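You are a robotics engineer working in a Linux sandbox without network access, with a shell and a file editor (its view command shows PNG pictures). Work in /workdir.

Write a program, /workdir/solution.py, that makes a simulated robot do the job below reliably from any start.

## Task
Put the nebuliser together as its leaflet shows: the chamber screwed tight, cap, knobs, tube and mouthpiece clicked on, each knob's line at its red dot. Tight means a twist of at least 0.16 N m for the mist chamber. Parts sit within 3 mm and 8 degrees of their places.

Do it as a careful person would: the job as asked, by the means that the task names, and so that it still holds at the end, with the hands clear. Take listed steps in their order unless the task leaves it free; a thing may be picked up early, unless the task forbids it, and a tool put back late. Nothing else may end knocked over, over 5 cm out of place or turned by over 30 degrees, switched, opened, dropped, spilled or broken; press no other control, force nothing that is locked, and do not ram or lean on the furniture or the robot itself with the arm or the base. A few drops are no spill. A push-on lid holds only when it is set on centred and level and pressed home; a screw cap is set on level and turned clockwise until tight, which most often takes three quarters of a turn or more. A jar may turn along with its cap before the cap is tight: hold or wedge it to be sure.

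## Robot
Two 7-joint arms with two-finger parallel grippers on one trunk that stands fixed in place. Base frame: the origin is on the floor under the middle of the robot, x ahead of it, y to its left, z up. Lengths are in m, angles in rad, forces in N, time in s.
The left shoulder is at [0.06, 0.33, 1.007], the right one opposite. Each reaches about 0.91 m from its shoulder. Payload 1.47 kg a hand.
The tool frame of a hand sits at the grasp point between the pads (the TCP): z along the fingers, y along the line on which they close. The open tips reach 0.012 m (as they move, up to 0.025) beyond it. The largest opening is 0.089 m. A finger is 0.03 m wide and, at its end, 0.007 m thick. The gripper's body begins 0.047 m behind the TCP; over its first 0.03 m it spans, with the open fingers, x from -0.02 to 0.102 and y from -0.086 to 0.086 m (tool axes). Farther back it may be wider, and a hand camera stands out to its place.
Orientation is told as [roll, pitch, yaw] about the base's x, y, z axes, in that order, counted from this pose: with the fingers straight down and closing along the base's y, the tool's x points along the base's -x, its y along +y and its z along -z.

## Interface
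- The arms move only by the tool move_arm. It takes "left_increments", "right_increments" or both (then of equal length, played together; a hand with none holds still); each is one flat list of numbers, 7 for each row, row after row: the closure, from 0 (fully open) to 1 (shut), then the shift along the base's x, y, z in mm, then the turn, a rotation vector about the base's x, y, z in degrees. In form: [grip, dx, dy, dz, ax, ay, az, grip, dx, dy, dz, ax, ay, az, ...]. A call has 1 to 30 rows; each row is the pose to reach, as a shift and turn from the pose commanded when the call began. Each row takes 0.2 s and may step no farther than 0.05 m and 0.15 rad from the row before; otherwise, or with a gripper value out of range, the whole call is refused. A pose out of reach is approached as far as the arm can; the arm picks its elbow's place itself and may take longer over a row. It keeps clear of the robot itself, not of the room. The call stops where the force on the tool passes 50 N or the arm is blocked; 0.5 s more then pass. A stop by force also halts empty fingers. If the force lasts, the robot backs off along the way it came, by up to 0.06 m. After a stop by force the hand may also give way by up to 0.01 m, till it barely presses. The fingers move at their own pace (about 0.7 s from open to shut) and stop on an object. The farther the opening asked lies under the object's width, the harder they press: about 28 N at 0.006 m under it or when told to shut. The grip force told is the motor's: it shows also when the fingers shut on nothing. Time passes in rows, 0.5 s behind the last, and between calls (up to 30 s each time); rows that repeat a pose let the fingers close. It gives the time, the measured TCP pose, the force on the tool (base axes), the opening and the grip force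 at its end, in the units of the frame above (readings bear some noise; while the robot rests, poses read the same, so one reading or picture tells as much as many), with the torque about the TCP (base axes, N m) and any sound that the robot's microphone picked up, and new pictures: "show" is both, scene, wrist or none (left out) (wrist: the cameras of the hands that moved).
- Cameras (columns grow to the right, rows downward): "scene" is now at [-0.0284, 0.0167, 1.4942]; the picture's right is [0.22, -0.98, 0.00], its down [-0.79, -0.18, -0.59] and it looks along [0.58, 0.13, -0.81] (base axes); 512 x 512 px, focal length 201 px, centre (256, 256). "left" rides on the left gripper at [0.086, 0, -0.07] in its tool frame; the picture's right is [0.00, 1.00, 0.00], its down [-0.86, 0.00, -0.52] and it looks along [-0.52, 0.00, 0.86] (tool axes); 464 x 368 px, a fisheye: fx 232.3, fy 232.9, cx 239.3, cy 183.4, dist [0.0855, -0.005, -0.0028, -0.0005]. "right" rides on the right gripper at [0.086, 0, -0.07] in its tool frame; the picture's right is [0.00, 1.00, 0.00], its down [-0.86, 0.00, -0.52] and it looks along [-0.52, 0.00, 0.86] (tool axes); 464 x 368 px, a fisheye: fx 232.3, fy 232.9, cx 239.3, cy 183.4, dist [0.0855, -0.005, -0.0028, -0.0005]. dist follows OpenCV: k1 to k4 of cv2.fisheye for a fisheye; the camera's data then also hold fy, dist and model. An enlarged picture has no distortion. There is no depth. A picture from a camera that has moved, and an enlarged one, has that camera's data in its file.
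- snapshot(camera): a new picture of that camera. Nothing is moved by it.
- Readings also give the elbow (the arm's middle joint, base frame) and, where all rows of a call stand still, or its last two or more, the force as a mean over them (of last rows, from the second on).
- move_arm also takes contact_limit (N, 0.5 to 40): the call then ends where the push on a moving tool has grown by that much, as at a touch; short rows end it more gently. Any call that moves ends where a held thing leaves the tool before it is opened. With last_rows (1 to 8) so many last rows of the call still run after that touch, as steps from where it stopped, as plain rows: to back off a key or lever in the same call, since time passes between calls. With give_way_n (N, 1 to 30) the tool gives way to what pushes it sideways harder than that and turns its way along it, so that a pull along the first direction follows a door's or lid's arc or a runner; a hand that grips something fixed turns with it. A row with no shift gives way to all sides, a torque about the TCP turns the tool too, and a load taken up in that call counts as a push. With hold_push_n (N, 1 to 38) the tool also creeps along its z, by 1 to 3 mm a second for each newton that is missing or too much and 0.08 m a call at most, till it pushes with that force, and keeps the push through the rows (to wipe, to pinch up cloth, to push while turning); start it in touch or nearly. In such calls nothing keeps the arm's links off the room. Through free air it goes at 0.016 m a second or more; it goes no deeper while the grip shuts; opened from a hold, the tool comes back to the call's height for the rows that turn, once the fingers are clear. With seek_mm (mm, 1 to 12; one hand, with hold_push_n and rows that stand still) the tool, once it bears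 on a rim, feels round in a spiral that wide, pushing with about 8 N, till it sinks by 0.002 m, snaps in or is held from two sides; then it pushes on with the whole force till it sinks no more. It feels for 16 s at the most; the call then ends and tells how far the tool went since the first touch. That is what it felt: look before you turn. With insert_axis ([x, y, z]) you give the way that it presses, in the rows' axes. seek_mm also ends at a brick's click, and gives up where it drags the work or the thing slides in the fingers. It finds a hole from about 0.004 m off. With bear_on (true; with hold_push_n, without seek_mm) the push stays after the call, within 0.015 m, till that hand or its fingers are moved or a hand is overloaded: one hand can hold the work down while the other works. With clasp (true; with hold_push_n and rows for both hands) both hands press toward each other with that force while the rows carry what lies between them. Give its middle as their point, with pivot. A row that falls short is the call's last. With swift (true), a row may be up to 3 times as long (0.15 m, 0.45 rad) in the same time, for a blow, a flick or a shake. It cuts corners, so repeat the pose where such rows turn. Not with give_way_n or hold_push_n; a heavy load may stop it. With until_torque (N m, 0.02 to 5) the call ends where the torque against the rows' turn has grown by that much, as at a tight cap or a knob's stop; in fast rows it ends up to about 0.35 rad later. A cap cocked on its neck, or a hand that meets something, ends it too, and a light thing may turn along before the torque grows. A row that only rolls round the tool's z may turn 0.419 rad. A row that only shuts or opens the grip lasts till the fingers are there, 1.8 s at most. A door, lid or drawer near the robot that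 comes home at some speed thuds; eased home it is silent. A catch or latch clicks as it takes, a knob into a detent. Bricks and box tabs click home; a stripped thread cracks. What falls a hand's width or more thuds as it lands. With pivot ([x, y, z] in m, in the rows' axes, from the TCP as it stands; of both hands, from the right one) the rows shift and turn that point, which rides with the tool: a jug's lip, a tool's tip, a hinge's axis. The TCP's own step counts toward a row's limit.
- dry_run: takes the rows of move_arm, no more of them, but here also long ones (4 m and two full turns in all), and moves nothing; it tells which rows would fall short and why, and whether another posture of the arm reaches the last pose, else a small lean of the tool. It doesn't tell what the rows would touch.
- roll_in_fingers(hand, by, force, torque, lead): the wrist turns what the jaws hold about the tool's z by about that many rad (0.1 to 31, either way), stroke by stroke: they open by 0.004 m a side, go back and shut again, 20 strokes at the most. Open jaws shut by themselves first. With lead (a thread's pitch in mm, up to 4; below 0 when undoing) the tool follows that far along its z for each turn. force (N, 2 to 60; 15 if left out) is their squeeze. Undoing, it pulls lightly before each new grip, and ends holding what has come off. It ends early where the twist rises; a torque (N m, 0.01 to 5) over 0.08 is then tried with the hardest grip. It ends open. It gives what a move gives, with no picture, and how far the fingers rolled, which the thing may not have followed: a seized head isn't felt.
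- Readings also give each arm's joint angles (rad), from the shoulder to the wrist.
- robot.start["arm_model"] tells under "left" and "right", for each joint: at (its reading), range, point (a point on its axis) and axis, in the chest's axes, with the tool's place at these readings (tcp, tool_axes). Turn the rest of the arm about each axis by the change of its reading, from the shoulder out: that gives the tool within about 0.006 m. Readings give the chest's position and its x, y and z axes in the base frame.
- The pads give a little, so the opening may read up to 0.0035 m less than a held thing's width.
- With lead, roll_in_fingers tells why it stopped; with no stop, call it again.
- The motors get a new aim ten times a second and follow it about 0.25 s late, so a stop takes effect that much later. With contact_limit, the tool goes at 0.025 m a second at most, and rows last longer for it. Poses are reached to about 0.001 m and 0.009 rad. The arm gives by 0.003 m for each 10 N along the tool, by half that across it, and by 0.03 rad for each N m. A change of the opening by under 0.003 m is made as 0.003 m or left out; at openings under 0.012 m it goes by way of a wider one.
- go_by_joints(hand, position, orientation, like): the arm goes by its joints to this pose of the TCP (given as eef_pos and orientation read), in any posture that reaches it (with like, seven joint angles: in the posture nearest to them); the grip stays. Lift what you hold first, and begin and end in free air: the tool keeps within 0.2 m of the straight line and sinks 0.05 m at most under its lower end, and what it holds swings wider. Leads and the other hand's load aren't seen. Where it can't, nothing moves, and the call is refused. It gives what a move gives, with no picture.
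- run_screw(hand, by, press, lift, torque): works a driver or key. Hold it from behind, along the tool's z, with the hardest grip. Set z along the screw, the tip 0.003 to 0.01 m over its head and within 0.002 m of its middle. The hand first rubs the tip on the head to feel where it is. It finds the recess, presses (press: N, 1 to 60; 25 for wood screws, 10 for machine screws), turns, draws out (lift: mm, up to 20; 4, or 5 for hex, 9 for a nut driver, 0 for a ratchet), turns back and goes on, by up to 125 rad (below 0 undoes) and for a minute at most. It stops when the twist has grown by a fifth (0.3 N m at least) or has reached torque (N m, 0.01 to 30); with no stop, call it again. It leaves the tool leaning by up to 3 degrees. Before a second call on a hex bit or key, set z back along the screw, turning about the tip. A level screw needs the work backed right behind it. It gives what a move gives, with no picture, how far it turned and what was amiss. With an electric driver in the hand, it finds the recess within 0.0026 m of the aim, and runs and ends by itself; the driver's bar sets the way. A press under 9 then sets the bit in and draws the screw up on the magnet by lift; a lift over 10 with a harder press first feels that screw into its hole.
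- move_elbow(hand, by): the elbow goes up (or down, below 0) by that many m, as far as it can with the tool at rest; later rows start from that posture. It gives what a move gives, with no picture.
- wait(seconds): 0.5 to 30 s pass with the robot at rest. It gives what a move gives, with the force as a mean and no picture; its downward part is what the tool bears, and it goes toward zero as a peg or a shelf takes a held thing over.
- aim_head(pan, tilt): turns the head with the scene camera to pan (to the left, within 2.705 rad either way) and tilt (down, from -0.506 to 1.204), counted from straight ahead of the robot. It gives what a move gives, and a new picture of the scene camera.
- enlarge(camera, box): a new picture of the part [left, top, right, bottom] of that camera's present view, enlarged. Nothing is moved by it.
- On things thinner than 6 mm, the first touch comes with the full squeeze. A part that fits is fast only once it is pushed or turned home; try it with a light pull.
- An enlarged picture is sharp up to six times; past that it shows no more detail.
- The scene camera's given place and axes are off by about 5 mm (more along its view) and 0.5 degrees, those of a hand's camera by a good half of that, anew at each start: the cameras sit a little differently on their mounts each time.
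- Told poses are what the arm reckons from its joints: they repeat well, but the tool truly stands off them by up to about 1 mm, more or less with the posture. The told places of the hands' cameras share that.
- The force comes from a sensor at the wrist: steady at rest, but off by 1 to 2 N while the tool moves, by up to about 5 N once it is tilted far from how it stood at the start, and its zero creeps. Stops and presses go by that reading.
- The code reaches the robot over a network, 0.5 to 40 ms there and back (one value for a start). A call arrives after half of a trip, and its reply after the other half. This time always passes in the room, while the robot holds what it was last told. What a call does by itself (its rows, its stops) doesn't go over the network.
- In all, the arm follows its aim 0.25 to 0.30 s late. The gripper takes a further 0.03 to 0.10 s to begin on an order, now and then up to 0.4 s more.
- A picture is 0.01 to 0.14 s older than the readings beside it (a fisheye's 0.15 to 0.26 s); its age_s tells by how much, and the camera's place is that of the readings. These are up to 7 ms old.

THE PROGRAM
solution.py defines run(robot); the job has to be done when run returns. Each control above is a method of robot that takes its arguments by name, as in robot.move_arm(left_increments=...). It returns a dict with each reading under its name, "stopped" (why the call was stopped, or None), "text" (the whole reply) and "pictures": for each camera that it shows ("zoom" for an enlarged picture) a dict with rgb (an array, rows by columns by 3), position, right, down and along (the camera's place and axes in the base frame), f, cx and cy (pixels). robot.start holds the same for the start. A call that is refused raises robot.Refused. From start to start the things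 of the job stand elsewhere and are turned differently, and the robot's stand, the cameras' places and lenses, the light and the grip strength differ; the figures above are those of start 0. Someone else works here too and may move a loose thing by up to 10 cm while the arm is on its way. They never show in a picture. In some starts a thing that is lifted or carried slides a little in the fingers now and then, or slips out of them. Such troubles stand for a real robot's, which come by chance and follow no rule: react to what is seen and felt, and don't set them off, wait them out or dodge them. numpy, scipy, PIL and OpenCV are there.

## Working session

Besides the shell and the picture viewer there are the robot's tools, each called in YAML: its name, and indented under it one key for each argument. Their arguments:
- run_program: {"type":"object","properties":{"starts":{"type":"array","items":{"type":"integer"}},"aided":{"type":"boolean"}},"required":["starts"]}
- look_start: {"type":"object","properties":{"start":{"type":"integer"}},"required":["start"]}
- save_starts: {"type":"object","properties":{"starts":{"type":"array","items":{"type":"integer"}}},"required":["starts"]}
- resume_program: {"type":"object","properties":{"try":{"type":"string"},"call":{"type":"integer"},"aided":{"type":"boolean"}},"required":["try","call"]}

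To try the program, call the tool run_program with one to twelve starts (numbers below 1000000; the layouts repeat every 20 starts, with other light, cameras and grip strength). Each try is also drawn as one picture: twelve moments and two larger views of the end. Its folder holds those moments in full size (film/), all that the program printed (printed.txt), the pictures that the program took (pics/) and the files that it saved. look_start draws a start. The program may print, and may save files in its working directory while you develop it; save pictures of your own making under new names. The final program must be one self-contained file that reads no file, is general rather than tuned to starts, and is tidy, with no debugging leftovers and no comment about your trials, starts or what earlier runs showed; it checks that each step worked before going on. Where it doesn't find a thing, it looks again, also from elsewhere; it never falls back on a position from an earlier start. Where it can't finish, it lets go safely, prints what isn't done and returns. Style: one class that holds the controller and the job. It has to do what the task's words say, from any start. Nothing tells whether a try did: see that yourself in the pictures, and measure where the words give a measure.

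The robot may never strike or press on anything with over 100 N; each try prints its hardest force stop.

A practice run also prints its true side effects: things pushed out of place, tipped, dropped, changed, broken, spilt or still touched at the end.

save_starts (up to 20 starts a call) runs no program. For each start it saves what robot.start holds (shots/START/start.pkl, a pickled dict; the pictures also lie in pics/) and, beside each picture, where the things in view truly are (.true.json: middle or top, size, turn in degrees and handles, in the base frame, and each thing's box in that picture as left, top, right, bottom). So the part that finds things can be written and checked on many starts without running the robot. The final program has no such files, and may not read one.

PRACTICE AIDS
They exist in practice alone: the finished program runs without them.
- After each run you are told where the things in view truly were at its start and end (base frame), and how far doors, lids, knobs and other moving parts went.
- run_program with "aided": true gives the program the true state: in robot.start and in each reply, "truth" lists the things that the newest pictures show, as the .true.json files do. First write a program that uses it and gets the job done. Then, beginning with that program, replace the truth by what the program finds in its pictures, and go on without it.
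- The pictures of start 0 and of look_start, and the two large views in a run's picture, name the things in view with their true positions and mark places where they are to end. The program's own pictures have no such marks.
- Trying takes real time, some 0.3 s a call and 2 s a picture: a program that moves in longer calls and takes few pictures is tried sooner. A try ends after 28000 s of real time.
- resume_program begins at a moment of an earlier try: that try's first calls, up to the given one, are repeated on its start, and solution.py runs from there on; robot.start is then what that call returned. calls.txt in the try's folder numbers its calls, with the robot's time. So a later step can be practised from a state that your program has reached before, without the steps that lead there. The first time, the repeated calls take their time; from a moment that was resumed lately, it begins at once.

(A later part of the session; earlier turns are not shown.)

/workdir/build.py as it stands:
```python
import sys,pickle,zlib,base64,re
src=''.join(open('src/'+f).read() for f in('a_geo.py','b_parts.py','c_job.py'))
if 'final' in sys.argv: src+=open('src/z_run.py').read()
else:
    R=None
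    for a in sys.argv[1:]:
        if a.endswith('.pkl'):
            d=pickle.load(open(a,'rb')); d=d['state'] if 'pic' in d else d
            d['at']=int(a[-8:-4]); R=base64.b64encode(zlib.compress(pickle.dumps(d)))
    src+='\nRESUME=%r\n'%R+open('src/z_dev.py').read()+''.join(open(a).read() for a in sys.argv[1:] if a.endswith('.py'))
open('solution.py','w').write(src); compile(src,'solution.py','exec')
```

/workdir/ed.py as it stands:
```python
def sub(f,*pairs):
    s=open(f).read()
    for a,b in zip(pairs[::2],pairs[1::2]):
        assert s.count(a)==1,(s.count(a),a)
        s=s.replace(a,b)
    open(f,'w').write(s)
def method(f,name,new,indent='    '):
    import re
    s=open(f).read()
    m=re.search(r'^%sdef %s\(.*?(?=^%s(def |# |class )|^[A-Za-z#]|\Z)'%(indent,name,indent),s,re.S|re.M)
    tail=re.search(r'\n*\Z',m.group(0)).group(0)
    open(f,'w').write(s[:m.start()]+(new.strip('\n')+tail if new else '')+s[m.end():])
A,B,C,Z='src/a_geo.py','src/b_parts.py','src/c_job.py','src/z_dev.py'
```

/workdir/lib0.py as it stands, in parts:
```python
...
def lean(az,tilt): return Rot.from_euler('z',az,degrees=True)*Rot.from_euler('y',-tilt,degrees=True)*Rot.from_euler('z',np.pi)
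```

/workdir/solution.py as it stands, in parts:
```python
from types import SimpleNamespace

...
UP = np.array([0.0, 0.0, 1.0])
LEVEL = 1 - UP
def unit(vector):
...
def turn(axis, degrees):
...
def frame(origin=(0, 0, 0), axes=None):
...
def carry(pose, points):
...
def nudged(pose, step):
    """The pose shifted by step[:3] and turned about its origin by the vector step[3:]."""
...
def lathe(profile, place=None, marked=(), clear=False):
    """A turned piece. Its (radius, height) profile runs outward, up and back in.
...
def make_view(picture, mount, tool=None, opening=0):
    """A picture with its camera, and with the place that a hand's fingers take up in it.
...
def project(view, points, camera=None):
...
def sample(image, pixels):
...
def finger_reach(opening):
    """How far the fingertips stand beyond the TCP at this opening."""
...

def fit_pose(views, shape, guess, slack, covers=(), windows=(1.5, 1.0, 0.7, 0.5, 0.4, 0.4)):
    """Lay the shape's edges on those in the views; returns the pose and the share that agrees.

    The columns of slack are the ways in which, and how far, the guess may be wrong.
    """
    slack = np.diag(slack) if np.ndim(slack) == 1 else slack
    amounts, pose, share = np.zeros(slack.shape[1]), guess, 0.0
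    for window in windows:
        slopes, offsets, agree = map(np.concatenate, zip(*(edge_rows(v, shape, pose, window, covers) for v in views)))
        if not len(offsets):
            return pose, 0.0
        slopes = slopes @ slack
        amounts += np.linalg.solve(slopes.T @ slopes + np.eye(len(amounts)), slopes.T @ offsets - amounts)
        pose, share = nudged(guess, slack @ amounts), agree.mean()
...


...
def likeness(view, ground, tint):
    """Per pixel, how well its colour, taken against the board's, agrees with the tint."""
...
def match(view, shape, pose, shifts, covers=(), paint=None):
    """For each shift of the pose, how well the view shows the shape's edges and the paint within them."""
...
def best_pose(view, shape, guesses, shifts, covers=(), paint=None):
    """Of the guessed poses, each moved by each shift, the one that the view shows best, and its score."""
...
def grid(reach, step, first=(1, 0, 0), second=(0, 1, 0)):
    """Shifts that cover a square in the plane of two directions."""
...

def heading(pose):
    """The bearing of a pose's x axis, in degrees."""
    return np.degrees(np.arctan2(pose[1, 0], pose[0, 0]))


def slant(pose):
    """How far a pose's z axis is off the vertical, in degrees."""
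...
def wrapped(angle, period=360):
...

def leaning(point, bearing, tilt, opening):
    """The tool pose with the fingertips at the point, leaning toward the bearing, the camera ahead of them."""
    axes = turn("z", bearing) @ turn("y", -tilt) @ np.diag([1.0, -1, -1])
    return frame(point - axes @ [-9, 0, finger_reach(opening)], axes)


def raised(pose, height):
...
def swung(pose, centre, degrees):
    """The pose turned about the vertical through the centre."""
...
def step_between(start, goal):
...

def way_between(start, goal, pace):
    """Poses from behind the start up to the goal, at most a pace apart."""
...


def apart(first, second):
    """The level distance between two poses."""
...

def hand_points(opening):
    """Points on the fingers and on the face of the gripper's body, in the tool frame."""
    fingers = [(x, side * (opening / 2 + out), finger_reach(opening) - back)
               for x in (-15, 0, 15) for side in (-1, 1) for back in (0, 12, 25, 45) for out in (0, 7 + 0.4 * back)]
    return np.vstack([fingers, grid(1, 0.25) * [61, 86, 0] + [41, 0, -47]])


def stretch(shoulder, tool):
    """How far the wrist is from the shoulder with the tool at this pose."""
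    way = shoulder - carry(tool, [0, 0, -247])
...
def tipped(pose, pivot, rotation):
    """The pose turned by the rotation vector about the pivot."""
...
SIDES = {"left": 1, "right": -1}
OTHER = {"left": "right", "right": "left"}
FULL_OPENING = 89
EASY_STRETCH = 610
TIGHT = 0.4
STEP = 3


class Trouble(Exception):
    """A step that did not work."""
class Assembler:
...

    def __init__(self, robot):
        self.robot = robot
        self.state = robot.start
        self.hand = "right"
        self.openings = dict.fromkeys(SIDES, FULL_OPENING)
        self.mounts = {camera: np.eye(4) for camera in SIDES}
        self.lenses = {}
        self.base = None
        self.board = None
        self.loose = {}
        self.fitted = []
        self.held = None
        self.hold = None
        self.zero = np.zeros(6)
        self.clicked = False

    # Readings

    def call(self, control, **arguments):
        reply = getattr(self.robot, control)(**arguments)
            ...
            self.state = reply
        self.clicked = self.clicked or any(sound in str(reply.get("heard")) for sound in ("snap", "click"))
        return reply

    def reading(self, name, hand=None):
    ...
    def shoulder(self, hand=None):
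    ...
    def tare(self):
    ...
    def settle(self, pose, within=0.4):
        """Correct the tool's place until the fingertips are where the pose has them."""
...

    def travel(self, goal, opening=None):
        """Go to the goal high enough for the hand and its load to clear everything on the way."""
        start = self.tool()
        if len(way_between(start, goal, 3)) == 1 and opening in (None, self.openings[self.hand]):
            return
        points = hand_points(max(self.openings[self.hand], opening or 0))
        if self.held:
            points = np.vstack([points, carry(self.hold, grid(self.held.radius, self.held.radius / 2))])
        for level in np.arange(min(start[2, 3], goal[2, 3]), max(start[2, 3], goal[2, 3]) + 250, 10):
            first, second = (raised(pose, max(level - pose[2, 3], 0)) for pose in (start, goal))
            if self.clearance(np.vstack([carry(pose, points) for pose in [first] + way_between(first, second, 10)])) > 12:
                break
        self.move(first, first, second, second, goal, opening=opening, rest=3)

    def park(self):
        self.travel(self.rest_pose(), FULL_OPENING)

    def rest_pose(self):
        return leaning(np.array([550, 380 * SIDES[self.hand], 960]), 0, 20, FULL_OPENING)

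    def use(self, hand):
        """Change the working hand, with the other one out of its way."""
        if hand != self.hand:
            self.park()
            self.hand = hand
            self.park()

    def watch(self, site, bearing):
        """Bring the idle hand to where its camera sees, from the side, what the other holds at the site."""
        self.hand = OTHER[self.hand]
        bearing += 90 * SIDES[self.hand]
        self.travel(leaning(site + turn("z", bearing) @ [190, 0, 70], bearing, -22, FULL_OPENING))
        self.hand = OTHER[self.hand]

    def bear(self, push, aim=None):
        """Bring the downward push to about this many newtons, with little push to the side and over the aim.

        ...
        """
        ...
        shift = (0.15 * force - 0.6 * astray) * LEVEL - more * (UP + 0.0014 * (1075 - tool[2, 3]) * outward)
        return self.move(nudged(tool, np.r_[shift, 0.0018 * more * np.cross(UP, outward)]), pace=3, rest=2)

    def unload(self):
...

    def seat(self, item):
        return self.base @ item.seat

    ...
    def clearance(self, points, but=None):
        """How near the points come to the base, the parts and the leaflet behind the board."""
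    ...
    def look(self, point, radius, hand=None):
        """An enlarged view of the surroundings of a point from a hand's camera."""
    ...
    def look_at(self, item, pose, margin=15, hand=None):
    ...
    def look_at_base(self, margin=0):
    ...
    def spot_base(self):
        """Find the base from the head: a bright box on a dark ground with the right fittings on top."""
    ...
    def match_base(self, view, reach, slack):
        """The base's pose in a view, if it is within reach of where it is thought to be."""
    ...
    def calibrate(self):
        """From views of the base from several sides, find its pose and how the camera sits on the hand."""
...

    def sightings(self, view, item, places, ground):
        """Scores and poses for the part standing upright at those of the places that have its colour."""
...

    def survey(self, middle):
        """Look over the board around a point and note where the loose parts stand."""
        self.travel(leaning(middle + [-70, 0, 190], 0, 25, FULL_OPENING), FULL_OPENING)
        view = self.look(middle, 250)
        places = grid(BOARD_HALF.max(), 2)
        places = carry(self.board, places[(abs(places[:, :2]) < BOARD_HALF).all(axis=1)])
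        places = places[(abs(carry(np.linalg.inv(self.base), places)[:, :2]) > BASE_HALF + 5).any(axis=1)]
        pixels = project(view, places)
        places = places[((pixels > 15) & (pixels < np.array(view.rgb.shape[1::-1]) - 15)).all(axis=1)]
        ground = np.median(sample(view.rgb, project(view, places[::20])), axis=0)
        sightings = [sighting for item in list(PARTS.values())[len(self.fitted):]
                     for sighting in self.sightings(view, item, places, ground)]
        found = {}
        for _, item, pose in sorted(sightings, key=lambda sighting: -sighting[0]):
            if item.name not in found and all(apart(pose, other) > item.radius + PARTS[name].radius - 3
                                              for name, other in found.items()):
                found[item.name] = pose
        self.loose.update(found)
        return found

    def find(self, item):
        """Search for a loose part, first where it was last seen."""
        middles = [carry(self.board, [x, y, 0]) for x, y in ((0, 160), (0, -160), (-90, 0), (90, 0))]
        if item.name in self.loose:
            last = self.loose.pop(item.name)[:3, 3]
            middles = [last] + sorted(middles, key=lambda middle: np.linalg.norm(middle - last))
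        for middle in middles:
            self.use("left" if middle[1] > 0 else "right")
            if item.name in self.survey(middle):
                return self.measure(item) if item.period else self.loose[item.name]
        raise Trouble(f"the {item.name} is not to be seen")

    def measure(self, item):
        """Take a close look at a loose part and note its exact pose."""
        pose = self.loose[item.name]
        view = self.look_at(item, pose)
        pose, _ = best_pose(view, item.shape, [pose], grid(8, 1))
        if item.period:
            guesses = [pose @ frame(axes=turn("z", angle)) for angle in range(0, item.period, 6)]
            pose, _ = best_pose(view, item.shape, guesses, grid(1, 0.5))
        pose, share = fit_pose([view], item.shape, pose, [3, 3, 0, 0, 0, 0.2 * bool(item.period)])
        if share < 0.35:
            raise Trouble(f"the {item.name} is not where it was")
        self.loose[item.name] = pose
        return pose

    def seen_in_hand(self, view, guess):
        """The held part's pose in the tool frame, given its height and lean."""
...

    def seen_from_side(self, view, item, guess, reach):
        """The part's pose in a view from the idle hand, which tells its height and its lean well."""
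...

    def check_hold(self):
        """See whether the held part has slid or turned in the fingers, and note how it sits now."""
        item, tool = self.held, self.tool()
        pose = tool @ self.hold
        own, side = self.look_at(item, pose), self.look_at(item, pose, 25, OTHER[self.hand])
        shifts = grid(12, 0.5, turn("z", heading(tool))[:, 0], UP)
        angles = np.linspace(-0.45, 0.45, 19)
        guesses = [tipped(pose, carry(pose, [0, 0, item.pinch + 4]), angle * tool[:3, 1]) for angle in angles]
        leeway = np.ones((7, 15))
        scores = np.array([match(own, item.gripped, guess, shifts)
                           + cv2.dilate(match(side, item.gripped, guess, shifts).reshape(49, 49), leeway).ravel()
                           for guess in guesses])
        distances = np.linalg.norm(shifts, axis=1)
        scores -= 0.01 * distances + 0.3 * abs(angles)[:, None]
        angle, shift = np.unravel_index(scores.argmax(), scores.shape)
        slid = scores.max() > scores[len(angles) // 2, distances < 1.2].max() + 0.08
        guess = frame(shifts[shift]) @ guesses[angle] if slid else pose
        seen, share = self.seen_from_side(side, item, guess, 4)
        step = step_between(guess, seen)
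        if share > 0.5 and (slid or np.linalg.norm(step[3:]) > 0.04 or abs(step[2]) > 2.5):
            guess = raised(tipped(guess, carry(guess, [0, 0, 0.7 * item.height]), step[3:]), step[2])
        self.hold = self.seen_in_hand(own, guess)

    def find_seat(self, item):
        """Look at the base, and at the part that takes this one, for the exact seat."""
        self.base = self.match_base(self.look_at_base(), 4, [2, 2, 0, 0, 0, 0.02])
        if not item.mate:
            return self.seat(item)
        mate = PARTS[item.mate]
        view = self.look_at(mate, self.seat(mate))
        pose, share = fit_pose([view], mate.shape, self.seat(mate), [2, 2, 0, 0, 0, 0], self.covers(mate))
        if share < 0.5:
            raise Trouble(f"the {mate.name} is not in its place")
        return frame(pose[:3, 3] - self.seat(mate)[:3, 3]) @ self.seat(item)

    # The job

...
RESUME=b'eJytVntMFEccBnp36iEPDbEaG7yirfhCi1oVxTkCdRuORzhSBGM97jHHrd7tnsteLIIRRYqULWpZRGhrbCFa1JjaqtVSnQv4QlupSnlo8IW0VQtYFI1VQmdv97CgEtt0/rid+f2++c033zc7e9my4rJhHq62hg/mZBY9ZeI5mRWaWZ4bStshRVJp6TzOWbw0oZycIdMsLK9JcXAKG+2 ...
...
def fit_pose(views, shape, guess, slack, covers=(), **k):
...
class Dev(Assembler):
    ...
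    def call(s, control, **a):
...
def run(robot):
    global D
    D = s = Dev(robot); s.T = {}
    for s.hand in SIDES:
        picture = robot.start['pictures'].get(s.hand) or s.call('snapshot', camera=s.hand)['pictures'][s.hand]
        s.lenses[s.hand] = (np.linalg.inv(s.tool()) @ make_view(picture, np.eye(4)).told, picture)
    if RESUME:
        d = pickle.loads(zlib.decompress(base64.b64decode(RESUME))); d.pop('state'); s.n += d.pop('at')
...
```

View /workdir/m.png

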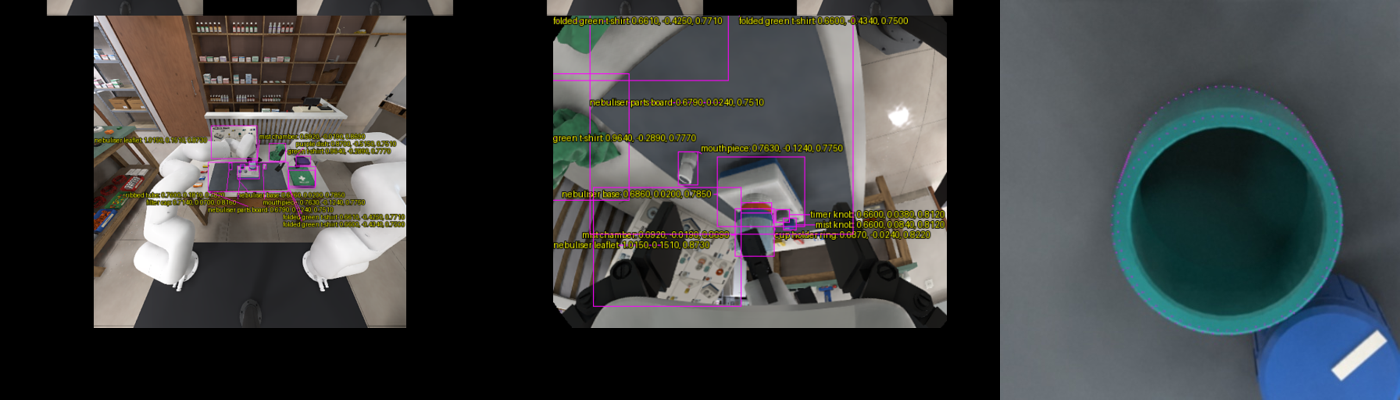

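```bash
cd /workdir && cp -r src src_015 && cat > e1.py <<'E'
from ed import *
# geometry
method(A,'way_between','''
def route(poses, pace):
    """Poses along straight lines through the given ones, at most a pace apart."""
    way = [poses[0]]
    for start, goal in zip(poses, poses[1:]):
        step = step_between(start, goal)
        count = int(max(np.linalg.norm(step[:3]) / pace, np.linalg.norm(step[3:]) / 0.12)) + 1
        way += [nudged(start, step * (i + 1) / count) for i in range(count)]
    return way
''','')
method(A,'hand_points','''
def hand_points(opening):
    """Points on the fingers, the gripper's body and its camera, in the tool frame."""
    fingers = [(x, side * (opening / 2 + out), finger_reach(opening) - back)
               for x in (-15, 0, 15) for side in (-1, 1) for back in (0, 12, 25, 45) for out in (0, 7 + 0.4 * back)]
    body = [(x, y, z) for x in (-20, 20) for y in np.linspace(-86, 86, 9) for z in (-47, -75)]
    wrist = [(45 * np.cos(angle), 45 * np.sin(angle), z) for angle in np.arange(1.5, 5, 0.8) for z in range(-250, -90, 25)]
    return np.vstack([fingers, body, wrist, grid(1, 0.5) * [32, 35, 0] + [70, 0, -47]])
''','')
sub(A,'''def heading(pose):
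    """The bearing of a pose's x axis, in degrees."""
    return np.degrees(np.arctan2(pose[1, 0], pose[0, 0]))
''','''def bearing_of(vector):
    return np.degrees(np.arctan2(vector[1], vector[0]))


def heading(pose):
    """The bearing of a pose's x axis, in degrees."""
    return bearing_of(pose[:3, 0])
''','''def fit_pose(views, shape, guess, slack, covers=(), windows=(1.5, 1.0, 0.7, 0.5, 0.4, 0.4)):''','''def fit_pose(views, shape, guess, slack, covers=(), windows=(1.5, 1.0, 0.7, 0.5, 0.4, 0.4)):''')
E
python3 e1.py
cat > src/b_parts.py <<'E'


def disc(radius, height, place=None):
    """A flat round mark."""
    return lathe([(radius + 0.1, height), (radius, height), (0, height)], place, marked=(1,), clear=True)


def bore(radius):
    """The mouth of a hole in a part's foot."""
    return disc(radius, 0.2, frame(axes=turn("x", 180)))


def oval(along, across=1.0):
    return np.diag([along, across, 1, 1])


def shaft(y):
    return lathe([(0, 52), (3, 52), (3, 61.5), (2.2, 63.3), (0, 63.3)], frame((-26, y, 0)))


def part(name, shape, tint, width, pinch, belly, squeeze, seat, entry,
         mate=None, inner=False, ease=8, proud=0, clicks=False, screws=False, period=0, gripped=None):
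    """One part of the leaflet.

    tint: its colour against the board's (red and blue over green, brightness; logarithms)
    width, squeeze: how wide it is between the fingers, and by how much they close under that
    pinch, belly: the heights at which it is taken to be fitted and to be turned over
    seat, entry: where its foot ends up in the base's frame, and how far above that it first meets something
    mate, inner: the part that centres it, and whether it goes into its seat rather than over it
    ease: the push that may be used to get it on, in newtons
    proud: how far above its seat it rests when it is only set on
    period: the turn after which it looks the same again, 0 for a round one
    gripped: its shape between fingers that close along y, for a soft part
    """
    corners = np.vstack([piece.profile for piece in shape if piece.solid.any()])
    return SimpleNamespace(name=name, shape=shape, tint=tint, width=width, pinch=pinch, belly=belly, squeeze=squeeze,
                           seat=frame(seat), entry=entry, mate=mate, inner=inner, ease=ease, proud=proud,
                           clicks=clicks, screws=screws, period=period, gripped=gripped or shape,
                           corners=corners, radius=corners[:, 0].max(), height=corners[:, 1].max())


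def middle_of(item, pose):
    return carry(pose, [0, 0, item.height / 2])


def lowest(item, pose):
    """The height of a part's lowest point."""
    return pose[2, 3] + (item.corners @ [-np.hypot(*pose[:2, 2]), pose[2, 2]]).min()


def resting(item, place, axes):
    """The pose with these axes in which a part touches the ground, its middle over the place."""
    pose = frame(place - axes[:, 2] * item.height / 2, axes)
    return raised(pose, place[2] - lowest(item, pose))


# Frames of the base and the parts: origin under the middle of the foot, z up, x toward the base's back.
BASE = [
    disc(1.85, 52.2, frame((-8, 64, 0))), disc(1.85, 52.2, frame((-8, 18, 0))), shaft(64), shaft(18),
    lathe([(14.5, 52), (14.5, 60), (11.4, 60), (11.4, 52)], frame((28, 50, 0)), marked=(1, 2)),
    lathe([(26.4, 52), (26.4, 68), (22.4, 68), (22.4, 52)], frame((0, -45, 0)), marked=(2,)),
    disc(7.9, 52.5, frame((28, 50, 0))), disc(11, 52.5, frame((0, -45, 0))),
]
BASE_HALF = np.array([55, 90])
BASE_TOP = 52
BASE_POSTS = [((0, -45, 0), 27, 68), ((28, 50, 0), 15, 60), ((-26, 64, 0), 4, 64), ((-26, 18, 0), 4, 64)]
BOARD_HALF = np.array([160, 310])
BOARD_THICKNESS = 11
FILTER = [(0, 0), (9.3, 0), (11, 1.8), (11, 20), (9.7, 21.3), (0, 21.3)]
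KNOB = [lathe([(0, 0), (12, 0), (12, 15.6), (11, 16.6), (0, 16.6)], marked=(3,)), bore(4.5),
        lathe([(0, 1), (1.2, 1), (1.2, 11.3), (0, 11.3)], frame((0, 0, 16.9), turn("y", 90)) @ oval(0.2), clear=True)]
PARTS = {item.name: item for item in [
    part("air filter", [lathe(FILTER, marked=(4,))], gripped=[lathe(FILTER, oval(1.03, 0.9), marked=(4,))],
         tint=(0.17, -0.72, 0.75), width=22, pinch=11, belly=11, squeeze=3,
         seat=(28, 50, 52), entry=8, inner=True, ease=0, proud=1.5),
    part("filter cap", [lathe([(0, 0), (18, 0), (18, 23.7), (17, 24.7), (0, 24.7)], marked=(3,)), bore(16.2)],
         tint=(-0.87, -0.04, 0.18), width=36, pinch=10, belly=11, squeeze=9,
         seat=(28, 50, 52), entry=21.3, proud=2, clicks=True),
    part("mist knob", KNOB,
         tint=(-0.48, 0.49, 0.53), width=24, pinch=6, belly=8.5, squeeze=9,
         seat=(-26, 64, 52), entry=11.5, proud=2, clicks=True, period=360),
    part("timer knob", KNOB,
         tint=(0.05, -0.03, 0.42), width=24, pinch=6, belly=8.5, squeeze=9,
         seat=(-26, 18, 52), entry=11.5, proud=2, clicks=True, period=360),
    part("cup holder ring", [lathe([(18.4, 5), (18.4, 0), (20.5, 0), (22, 1.5), (22, 5), (25.8, 5), (25.8, 14.7),
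                                    (18.4, 14.7), (18.4, 5)], marked=(7,))],
         tint=(0.76, -0.74, 0.5), width=51.6, pinch=8.5, belly=10, squeeze=4,
         seat=(0, -45, 63), entry=5, inner=True),
    part("medicine cup", [lathe([(0, 0), (16.2, 0), (18, 2), (18, 22.3), (23, 22.3), (23, 31), (15, 31), (15, 3),
                                 (3, 3), (3, 24.8), (2, 26.8), (0, 26.8)], marked=(6, 10))],
         tint=(0.07, -0.08, 0.7), width=46, pinch=25, belly=22, squeeze=4,
         seat=(0, -45, 55.6), entry=22.3, mate="cup holder ring", inner=True),
    part("green baffle", [lathe([(0, 0), (6.6, 0), (6.6, 31.2), (13.5, 31.2), (13.5, 40.5), (5.7, 43.7), (0, 44)])],
         tint=(-0.53, -0.51, 0.17), width=27, pinch=28, belly=30, squeeze=4,
         seat=(0, -45, 58.6), entry=28, mate="medicine cup"),
    part("mist chamber", [lathe([(0, 0), (30.2, 0), (30.2, 14), (30, 14.3), (30, 58.1), (26.9, 62.3), (9, 62.3),
                                 (9, 78.5), (8, 80), (6, 80), (0, 80)], marked=(2, 9))],
         tint=(-0.08, 0.05, 0.65), width=60, pinch=35, belly=30, squeeze=10,
         seat=(0, -45, 52), entry=51, mate="cup holder ring", proud=8, screws=True),
    part("ribbed tube", [lathe([(0, 0), (12.5, 0), (12.5, 47.6), (9, 47.6), (9, 61), (7.3, 62.7), (6, 62.7),
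                                (0, 62.7)], marked=(6,))],
         tint=(-0.23, 0.14, 0.3), width=25, pinch=28, belly=20, squeeze=9,
         seat=(0, -45, 115.8), entry=16.2, mate="mist chamber", proud=2, clicks=True),
    part("mouthpiece", [lathe([(0, 0), (12.6, 0), (12.6, 16), (11.2, 22), (0, 22)]),
                        lathe([(0, 22), (11.1, 22), (13.1, 28), (14, 47), (12.6, 48.7), (0, 48.7)], oval(0.55)),
                        disc(11, 48.9, oval(0.42))],
         tint=(0.05, -0.06, 0.7), width=25.2, pinch=6, belly=10, squeeze=9,
         seat=(0, -45, 164), entry=14.5, mate="ribbed tube", ease=12, proud=5.5, clicks=True, period=180),
]}
E
cat > e2.py <<'E'
from ed import *
sub(C,"EASY_STRETCH = 610\nTIGHT = 0.4\nSTEP = 3\n","EASY_STRETCH = 600\nTIGHT = 0.4\nHARDEST_PRESS = 42\n")
method(C,'__init__','''
    def __init__(self, robot):
        self.robot = robot
        self.state = robot.start
        self.hand = "right"
        self.openings = dict.fromkeys(SIDES, FULL_OPENING)
        self.zero = np.zeros(6)
        self.mounts = {hand: np.eye(4) for hand in SIDES}
        self.lenses = {hand: (np.linalg.inv(self.tool(hand)) @ make_view(picture, np.eye(4)).told, picture)
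                       for hand, picture in robot.start["pictures"].items() if hand in SIDES}
        self.base = None
        self.board = None
        self.loose = {}
        self.fitted = []
        self.held = None
        self.hold = None
        self.left_at = None
        self.fast = False
''')
sub(C,'''self.clicked = self.clicked or any''','''self.fast = self.fast or any''')
method(C,'twist','''
    def torque(self, centre):
        """The torque on the tool, taken about the centre."""
        load = self.load()
        return load[3:] + np.cross((self.tool()[:3, 3] - centre) / 1000, load[:3])

    def aside(self, tool, hand=None):
        """How far the wrist is rolled from its middle with the tool at this pose, in degrees."""
        return wrapped(heading(tool) - bearing_of(tool[:3, 3] - self.shoulder(hand)))
''')
method(C,'move','''
    def play(self, steps, **options):
        """Run one row for each step from the present pose; returns why it was stopped, if it was."""
        grip = 1 - self.openings[self.hand] / FULL_OPENING
        rows = [float(value) for step in steps for value in (grip, *step[:3], *np.degrees(step[3:]))]
        return self.call("move_arm", **{f"{self.hand}_increments": rows}, **options)["stopped"]

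    def grips(self):
        """Whether the fingers press on something; slack ones are closed again first."""
        for _ in range(3):
            if self.reading("finger_force") < 1:
                self.play(np.zeros((3, 6)))
        return self.reading("finger_force") >= 1

    def move(self, *poses, opening=None, pace=35, rest=0, **options):
        """Go through the poses, then stand for some rows; returns why it was stopped, if it was."""
        if opening is not None:
            self.openings[self.hand] = min(opening, FULL_OPENING)
        way = route([self.tool(), *(poses or [self.tool()])], pace)
        way += way[-1:] * rest
        for first in range(0, len(way) - 1, 30):
            stopped = self.play([step_between(way[first], pose) for pose in way[first + 1:first + 31]], **options)
            if self.held and not self.grips():
                raise Trouble(f"the {self.let_go().name} slipped out of the fingers")
            if stopped:
                return stopped
        return None

    def let_go(self):
        """Note that the held part is no longer in the fingers, and where it left them."""
        item, self.held, self.left_at = self.held, None, self.tool() @ self.hold
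        return item
''')
method(C,'travel','''
    def travel(self, goal, opening=None):
        """Go to the goal high enough for the hand and its load to clear everything on the way."""
        start = self.tool()
        if len(route([start, goal], 3)) == 2 and opening in (None, self.openings[self.hand]):
            return
        points = hand_points(max(self.openings[self.hand], opening or 0))
        if self.held:
            foot = grid(self.held.radius, self.held.radius / 2)
            points = np.vstack([points, carry(self.hold, foot), carry(self.hold, foot + UP * self.held.height)])
        swing = self.aside(goal) - self.aside(start)
        for level in np.arange(min(start[2, 3], goal[2, 3]), max(start[2, 3], goal[2, 3]) + 250, 10):
            first, last = (raised(pose, max(level - pose[2, 3], 0)) for pose in (start, goal))
            across = [first, swung(first, first[:3, 3], swing / 2 if abs(swing) > 120 else 0), last]
            swept = np.vstack([carry(pose, points) for pose in route(across, 10)])
            if min(self.clearance(swept), swept[:, 2].min() - self.board[2, 3]) > 12:
                break
        self.move(first, *across, last, goal, opening=opening, pace=22 if self.held else 35, rest=3)
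        if len(route([self.tool(), goal], 10)) > 2:
            raise Trouble(f"the {self.hand} hand does not get to its place")

    def hover(self, goal):
        """Bring the open hand to the goal, or as far above it as keeps it clear of everything."""
        while self.clearance(carry(goal, hand_points(FULL_OPENING))) < 15 and goal[2, 3] < self.board[2, 3] + 300:
            goal = raised(goal, 10)
        self.travel(goal, FULL_OPENING)
''')
method(C,'park','')
method(C,'rest_pose','''
    def rest_pose(self, hand):
        return leaning(np.array([550, 380 * SIDES[hand], 960]), 0, 20, FULL_OPENING)
''')
method(C,'use','''
    def use(self, hand):
        """Change the working hand, with the other one out of its way."""
        if hand != self.hand:
            for self.hand in (OTHER[hand], hand):
                self.hover(self.rest_pose(self.hand))

    def send_idle_hand(self, goal):
        held, self.held, self.hand = self.held, None, OTHER[self.hand]
        try:
            self.hover(goal)
        finally:
            self.held, self.hand = held, OTHER[self.hand]
''')
method(C,'watch','''
    def watch(self, item):
        """Bring the idle hand to where its camera sees the part's seat from the side."""
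        bearing = -115 * SIDES[self.hand]
        point = carry(self.seat(item), [0, 0, item.entry]) + turn("z", bearing) @ [190, 0, 70]
        self.send_idle_hand(leaning(point, bearing, -22, FULL_OPENING))
''')
sub(C,"        return self.move(nudged(tool, np.r_[shift,","        self.move(nudged(tool, np.r_[shift,")
method(C,'sightings','''
    def overlook(self, middle):
        """A wide view from above a point, with the board's colour in it."""
        self.use("left" if middle[1] > 0 else "right")
        self.hover(leaning(middle * LEVEL + [-70, 0, self.board[2, 3] + 190], 0, 25, FULL_OPENING))
        view = self.look(middle, 250)
        return view, np.median(sample(view.rgb, project(view, self.surfaces(view)[0][::20])), axis=0)

    def surfaces(self, view):
        """Places in view on the board, on the base and on the table around the board."""
        spread = grid(BOARD_HALF.max() + 140, 2)
        places = carry(self.board, spread)
        pixels = project(view, places)
        seen = ((pixels > 15) & (pixels < np.array(view.rgb.shape[1::-1]) - 15)).all(axis=1)
        off_board = (abs(spread[:, :2]) - BOARD_HALF).max(axis=1)
        off_base = (abs(carry(np.linalg.inv(self.base), places)[:, :2]) - BASE_HALF).max(axis=1)
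        return (places[seen & (off_board < 0) & (off_base > 5)], places[seen & (off_base < 0)] + UP * BASE_TOP,
                places[seen & (off_board > 5) & (off_board < 140)] - UP * BOARD_THICKNESS)

    def sightings(self, view, ground, item, places, attitudes):
        """Scores and poses for the part resting in one of the attitudes at a place that has its colour."""
        if not len(places):
            return
        paint = likeness(view, ground, item.tint)
        scale = view.f / np.linalg.norm(places.mean(axis=0) - view.pose[:3, 3])
        soft = cv2.GaussianBlur(paint, (0, 0), 0.6 * item.radius * scale)
        pixels = np.clip(project(view, places + UP * item.height / 2), 0, np.array(soft.shape[::-1]) - 1).astype(int)
        places = places[soft[pixels[:, 1], pixels[:, 0]] > 0.15]
        cells = np.rint(places / 60)
        for cell in np.unique(cells, axis=0):
            near = places[(cells == cell).all(axis=1)]
            guesses = [resting(item, near.mean(axis=0), axes) for axes in attitudes]
            pose, _ = best_pose(view, item.shape, guesses, near - near.mean(axis=0), paint=paint)
            pose, score = best_pose(view, item.shape, [pose], grid(4, 0.7), paint=paint)
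            yield score, item, pose
''')
method(C,'survey','''
    def survey(self, middle):
        """Look over the board around a point and note where the loose parts stand."""
        view, ground = self.overlook(middle)
        places = self.surfaces(view)[0]
        sightings = [sighting for item in self.to_do()
                     for sighting in self.sightings(view, ground, item, places, [self.base[:3, :3]])]
        found = {}
        for score, item, pose in sorted(sightings, key=lambda sighting: -sighting[0]):
            free = all(apart(pose, other) > item.radius + PARTS[name].radius - 3 for name, other in found.items())
            if score > 0.3 and free and item.name not in found:
                found[item.name] = pose
        self.loose.update(found)
        return found

    def look_round(self, item, middle):
        """Close views of a point from three sides."""
        self.use("left" if middle[1] > 0 else "right")
        bearing = bearing_of(middle - self.shoulder())
        views = []
        for offset, tilt in (((-50, 95, 60), 22), ((-120, 0, 50), 45), ((-50, -95, 60), 22)):
            self.hover(leaning(middle + turn("z", bearing) @ offset, bearing, tilt, FULL_OPENING))
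            views.append(self.look(middle, max(item.radius, item.height / 2) + 28))
        return views
''')
method(C,'find','''
    def find(self, item):
        """Look for a loose part where it last stood, and else everywhere."""
        if item.name in self.loose:
            self.left_at = self.loose.pop(item.name)
            if item.name in self.survey(self.left_at[:3, 3]):
                return self.measure(item) if item.period else self.loose[item.name]
        return self.search(item)

    def search(self, item):
        raise Trouble(f"the {item.name} is not to be seen")
''')
method(C,'measure','''
    def measure(self, item):
        """Take a close look at a loose part and note its exact pose."""
        pose = self.loose[item.name]
        view, covers = self.look_at(item, pose), self.covers(item)
        pose, _ = best_pose(view, item.shape, [pose], grid(8, 1), covers)
        if item.period:
            guesses = [pose @ frame(axes=turn("z", angle)) for angle in range(0, item.period, 6)]
            pose, _ = best_pose(view, item.shape, guesses, grid(3, 0.75), covers)
        pose, share = fit_pose([view], item.shape, pose, [3, 3, 0, 0, 0, 0.2 * bool(item.period)], covers)
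        if share < 0.35:
            raise Trouble(f"the {item.name} is not where it was")
        self.loose[item.name] = pose
        return pose
''')
method(C,'seen_in_hand','''
    def seen_from_above(self, view, item, guess, reach=2.5):
        """The part's pose in a view from the working hand, given its height and its lean."""
        shape, covers = item.gripped if item is self.held else item.shape, self.covers(item)
        pose, _ = best_pose(view, shape, [guess], grid(reach, 0.5), covers)
        return fit_pose([view], shape, pose, [1, 1, 0, 0, 0, 0.1 * bool(item.period)], covers)
''')
method(C,'check_hold','''
    def check_hold(self):
        """See whether the held part has slid or turned in the fingers, and note how it sits now."""
        def refined(guess, least):
            seen, clear = self.seen_from_side(side, item, guess, 4)
            step = step_between(guess, seen)
            if clear > 0.5 and max(np.linalg.norm(step[3:]) / 0.016, abs(step[2])) > least:
                guess = raised(tipped(guess, carry(guess, [0, 0, 0.7 * item.height]), step[3:]), step[2])
            seen, share = self.seen_from_above(own, item, guess)
            return seen if share > 0.35 else guess, share + clear

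        item, tool = self.held, self.tool()
        pose = tool @ self.hold
        own, side = self.look_at(item, pose), self.look_at(item, pose, 25, OTHER[self.hand])
        shifts = grid(12, 0.5, turn("z", heading(tool))[:, 0], UP)
        angles = np.linspace(-0.45, 0.45, 19)
        guesses = [tipped(pose, carry(pose, [0, 0, item.pinch + 4]), angle * tool[:3, 1]) for angle in angles]
        leeway = np.ones((7, 15))
        scores = np.array([match(own, item.gripped, guess, shifts)
                           + cv2.dilate(match(side, item.gripped, guess, shifts).reshape(49, 49), leeway).ravel()
                           for guess in guesses])
        scores -= 0.01 * np.linalg.norm(shifts, axis=1) + 0.3 * abs(angles)[:, None]
        angle, shift = np.unravel_index(scores.argmax(), scores.shape)
        (kept, kept_merit), (slid, slid_merit) = refined(pose, 2.5), refined(frame(shifts[shift]) @ guesses[angle], 0)
        self.hold = np.linalg.inv(tool) @ (slid if slid_merit > kept_merit + 0.25 else kept)
''')
method(C,'find_seat','''
    def find_seat(self, item):
        """Look at the base, and at the part that takes this one, for the exact seat."""
        self.base = self.match_base(self.look_at_base(), 8, [2, 2, 0, 0, 0, 0.02])
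        if not item.mate:
            return self.seat(item)
        mate = PARTS[item.mate]
        pose, share = self.seen_from_above(self.look_at(mate, self.seat(mate)), mate, self.seat(mate))
        if share < 0.4:
            raise Trouble(f"the {mate.name} is not in its place")
        return frame(pose[:3, 3] - self.seat(mate)[:3, 3]) @ self.seat(item)
''')
s=open(C).read(); s=s[:s.index('    # The job')]
s=s.replace('''    def seat(self, item):
''','''    def to_do(self):
        return list(PARTS.values())[len(self.fitted):]

    def spin(self, item, pose):
        """By how many degrees a part has to be turned to face as the leaflet shows."""
        return wrapped(heading(self.base) - heading(pose), item.period) if item.period else 0

    def sits(self, item, pose, gap):
        """Whether a part with this pose is on its seat, at most gap too high."""
        seat = self.seat(item)
        return (apart(pose, seat) < 3 and pose[2, 3] < seat[2, 3] + gap and slant(pose) < 6
                and abs(self.spin(item, pose)) < 5)

    def seat(self, item):
''')
s+='''    # Taking and putting down

    def awkwardness(self, hand, tool, item, opening):
        """How bad a tool pose is for the arm's reach, for its wrist and for the room around the hand."""
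        aside = abs(self.aside(tool, hand))
        return ((max(0, stretch(self.shoulder(hand), tool) - EASY_STRETCH) / 8) ** 2
                + (aside / 40) ** 2 + max(0, aside - 150) ** 2
                + max(0, 6 - self.clearance(carry(tool, hand_points(opening)), item)) ** 2 / 2)

    def choose_grasp(self, item, pose, hands):
        """The cost, hand and tool pose of the grasp that best suits both taking the part and setting it on."""
        choices = []
        for bearing, tilt in product(range(-120, 121, 10), (20, 27, 34)):
            off_axis = abs(wrapped(bearing - heading(pose), 180))
            take = leaning(carry(pose, [0, 0, item.pinch]), bearing, tilt, item.width)
            put = leaning(carry(self.seat(item), [0, 0, item.pinch]), bearing + self.spin(item, pose), tilt, item.width)
            for hand in hands:
                cost = (self.awkwardness(hand, take, item, item.width + 20)
                        + self.awkwardness(hand, put, item, item.width + 12)
                        + tilt / 10 + (item.period == 180) * max(0, 38 - off_axis) + (hand != self.hand))
                choices.append((cost, hand, take))
        return min(choices, key=lambda choice: choice[0])

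    def approach(self, item, pose, take):
        """Bring the fingers over a part, open and ready to go down to the tool pose."""
        top = 2 * middle_of(item, pose)[2] - lowest(item, pose)
        tips = carry(take, hand_points(item.width))[:, 2].min()
        self.travel(raised(take, top + 17 - tips), item.width + 20)

    def take(self, item, pose, take):
        """Lower the fingers to the tool pose and close them on the part."""
        self.move(raised(take, self.tool()[2, 3] - 8 - take[2, 3]), rest=1)
        if self.move(take, contact_limit=5, rest=1):
            if self.tool()[2, 3] > take[2, 3] + 4:
                raise Trouble(f"the fingers met something at the {item.name}")
            take = raised(self.tool(), 1.5)
        self.settle(take, 0.6)
        self.grip(item, pose)

    def grip(self, item, pose):
        for _ in range(3):
            if not self.move(opening=item.width - item.squeeze, rest=2):
                break
        if not self.grips() or self.reading("grip_width") * 1000 > item.width + 4:
            raise Trouble(f"the fingers did not get hold of the {item.name}")
        self.held, self.hold = item, np.linalg.inv(self.tool()) @ pose
        self.loose.pop(item.name, None)

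    def pick(self, item, pose, hand, take):
        """Take hold of a standing part and see how it sits in the fingers."""
        self.use(hand)
        if (pose[1, 3] - self.seat(item)[1, 3]) * SIDES[hand] > 60:
            self.watch(item)
        else:
            self.send_idle_hand(self.rest_pose(OTHER[hand]))
        self.approach(item, pose, take)
        pose = self.measure(item)
        self.take(item, pose, frame(carry(pose, [0, 0, item.pinch]) - pinch_point(take, item.width)) @ take)
        if not item.period:
            pose = pose @ frame(axes=turn("z", heading(take) - heading(pose)))
        seen, share = self.seen_from_above(self.look_at(item, pose), item, pose)
        self.hold = np.linalg.inv(self.tool()) @ (seen if share > 0.35 else pose)

    def release(self, lift):
        self.move(opening=self.let_go().width + 12, rest=1)
        self.move(raised(self.tool(), lift), pace=15, rest=3)

    # Fitting

    def gap(self, seat):
        """How high the held part is above the seat."""
        return (self.tool() @ self.hold)[2, 3] - seat[2, 3]

    def over(self, seat, height):
        """The tool pose that holds the part this high above the seat, upright and facing the right way."""
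        turned = heading(self.tool() @ self.hold) - heading(seat) + self.spin(self.held, self.tool() @ self.hold)
        return raised(seat, height) @ frame(axes=turn("z", turned)) @ np.linalg.inv(self.hold)

    def lower(self, seat):
        """Lower the held part, stepping off any rim that it meets; tells whether it got to the seat."""
        item = self.held
        self.tare()
        for _ in range(8 if item.ease else 1):
            self.move(raised(self.tool(), -3 - self.gap(seat)), pace=2, contact_limit=3)
            stall, aim = self.gap(seat), self.tool()
            if stall < item.proud + 2.5:
                return True
            for push in range(4, item.ease + 1, 4):
                self.bear(push)
                if self.gap(seat) < stall - 1.2:
                    break
            else:
                rim = unit(np.cross(UP, self.torque((self.tool() @ self.hold)[:3, 3])))
                self.unload()
                self.move(raised(self.tool(), 3), pace=3)
                self.settle(frame(2.5 * UP + rim * (-0.9 if item.inner else 0.9)) @ aim)
                self.tare()
        self.unload()
        return False

    def set_on(self, item):
        """Carry the held part to its seat and lower it until it rests there."""
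        for _ in range(3 if item.ease else 1):
            above = self.over(self.seat(item), item.entry + 22)
            self.travel(frame(turn("z", heading(above)) @ [-30 - item.radius, 0, 0]) @ above)
            self.watch(item)
            seat = self.find_seat(item)
            self.move(self.over(seat, item.entry + 22))
            if self.move(self.over(seat, item.entry + 8), contact_limit=4, rest=3):
                self.move(raised(self.tool(), 8), rest=3)
            self.check_hold()
            self.move(self.over(seat, item.entry + 3), rest=1)
            self.settle(self.over(seat, item.entry + 3))
            if self.lower(seat):
                return
            self.lift(item.entry + 22 - self.gap(seat))
        raise Trouble(f"the {item.name} does not go on")

    def lift(self, height):
        """Raise the held part, but let go of one that is stuck."""
        if self.move(raised(self.tool(), height), pace=5, contact_limit=7):
            self.move(raised(self.tool(), -3), pace=2)
            item = self.held
            self.release(item.height)
            raise Trouble(f"the {item.name} does not come up")

    def press_home(self, item, pose):
        """Press on the part's top with the fingertips, harder and harder, until it clicks."""
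        away = self.tool()
        touch = leaning(carry(pose, [0, 0, item.height]), heading(away), 25, 7) @ frame((5.5, 0, 0))
        ready = raised(touch, item.proud + 6)
        self.move(raised(ready, 11), ready, opening=7, rest=4)
        self.settle(ready, 0.8)
        self.tare()
        self.move(raised(touch, -4), pace=2, contact_limit=3)
        for _ in range(20):
            if self.fast or self.load()[2] > HARDEST_PRESS or self.tool()[2, 3] < touch[2, 3] - 5:
                break
            self.bear(self.load()[2] + 4, touch)
        self.unload()
        self.move(raised(self.tool(), 12), pace=12)
        self.move(away, opening=item.width + 30, rest=3)
        if not self.fast:
            raise Trouble(f"the {item.name} does not click")

    def screw_tight(self, item):
        """Turn the held chamber clockwise, stroke by stroke, until it is tight."""
        def twist():
            return self.torque(centre)[2]

        centre = (self.tool() @ self.hold)[:3, 3] * LEVEL + self.seat(item)[:3, 3] * UP
        first = 40 - 30 * SIDES[self.hand]
        for stroke in range(16):
            self.bear(6 if stroke < 2 else 3)
            angles = np.arange(5, heading(self.tool()) - first + 81, 5)
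            if self.move(*[swung(self.tool(), centre, -angle) for angle in angles], until_torque=0.16) or twist() > 0.2:
                while twist() < TIGHT and heading(self.tool()) > first - 88:
                    self.move(swung(self.tool(), centre, -2 if twist() < 0.35 else -1), rest=2)
            if twist() >= TIGHT:
                self.move(swung(self.tool(), centre, 1.8 * twist()), rest=1)
                self.unload()
                self.fast = True
                return
            self.unload()
            self.move(opening=self.let_go().width + 12)
            point = centre + UP * (item.pinch + 3)
            way = [leaning(point, bearing, 27, item.width) for bearing in np.linspace(heading(self.tool()), first, 14)]
            self.move(*way, rest=1)
            self.settle(way[-1], 0.6)
            self.tare()
            self.grip(item, self.left_at)
        raise Trouble(f"the {item.name} does not get tight")

    def inspect(self, item, gap):
        """Check from above and from the side that the part sits on its seat; returns its pose there."""
        seat = self.seat(item)
        side, clear = self.seen_from_side(self.look_at(item, seat, 25, OTHER[self.hand]), item, seat, 8)
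        pose, share = self.seen_from_above(self.look_at(item, seat), item, raised(seat, gap))
        pose = raised(pose, -gap)
        if share < 0.3 or not self.sits(item, raised(pose, (clear > 0.5) * (side - seat)[2, 3]), gap + 3):
            raise Trouble(f"the {item.name} does not sit right")
        return pose

    def fit(self, item):
        """Make one attempt at a step of the leaflet."""
        pose = self.find(item)
        _, hand, take = self.choose_grasp(item, pose, SIDES)
        self.pick(item, pose, hand, take)
        self.lift(20)
        self.fast = False
        self.set_on(item)
        if item.screws:
            self.screw_tight(item)
        self.unload()
        self.release(item.height - item.pinch + 30)
        if item.clicks and not self.fast:
            self.press_home(item, self.inspect(item, item.proud))
        self.inspect(item, 0)
        self.fitted.append(item)

    def unwind(self):
        """Bring both arms to their resting poses, in the posture that all the work starts from."""
        for self.hand in SIDES:
            pose = self.rest_pose(self.hand)
            angles = Rotation.from_matrix(pose[:3, :3] @ np.diag([-1.0, 1, -1])).as_euler("xyz")
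            self.call("go_by_joints", hand=self.hand, position=(pose[:3, 3] / 1000).tolist(),
                      orientation=angles.tolist(), like=[0, 0, 0, 2.0, 0, 0.8, 0])

    def prepare(self):
        self.unwind()
        self.spot_base()
        for hand in SIDES:
            self.use(hand)
            self.calibrate()
            self.board = self.base @ frame((-10, 0, 0))
            self.survey(carry(self.board, [0, 160 * SIDES[hand], 0]))

    def run(self):
        if self.base is None:
            self.prepare()
        for item in self.to_do():
            for _ in range(3):
                try:
                    self.fit(item)
                    break
                except Trouble as trouble:
                    print(trouble)
                    if self.held or item.name not in self.loose:
                        return
            else:
                return
        self.use(OTHER[self.hand])
'''
open(C,'w').write(s)
sub(A,"from types import","from itertools import product\nfrom types import",'''def leaning(point''','''def pinch_point(tool, opening):
    """The point between the fingertips, near their lower corner, with which parts are taken."""
    return carry(tool, [-9, 0, finger_reach(opening)])


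def leaning(point''',"    return frame(point - axes @ [-9, 0, finger_reach(opening)], axes)","    return frame(point - pinch_point(frame(axes=axes), opening), axes)")
sub(Z,'''    D = s = Dev(robot); s.T = {}
    for s.hand in SIDES:
        picture = robot.start['pictures'].get(s.hand) or s.call('snapshot', camera=s.hand)['pictures'][s.hand]
        s.lenses[s.hand] = (np.linalg.inv(s.tool()) @ make_view(picture, np.eye(4)).told, picture)
''','''    extra = 0
    if RESUME:
        if 'left_eef_pos' not in robot.start: robot.start = robot.wait(seconds=0.5); extra += 1
        robot.start['pictures'] = {h: robot.snapshot(camera=h)['pictures'][h] for h in SIDES}; extra += 2
    D = s = Dev(robot); s.T = {}; s.n = extra
''')
E
python3 e2.py && grep -n "way_between\|self.park\|clicked\|seen_in_hand\|\.rim\b\|self.twist" src/[abc]_*.py; python3 build.py && python3 -m pyflakes solution.py | head
```

```text
python3.13: No module named pyflakes
```

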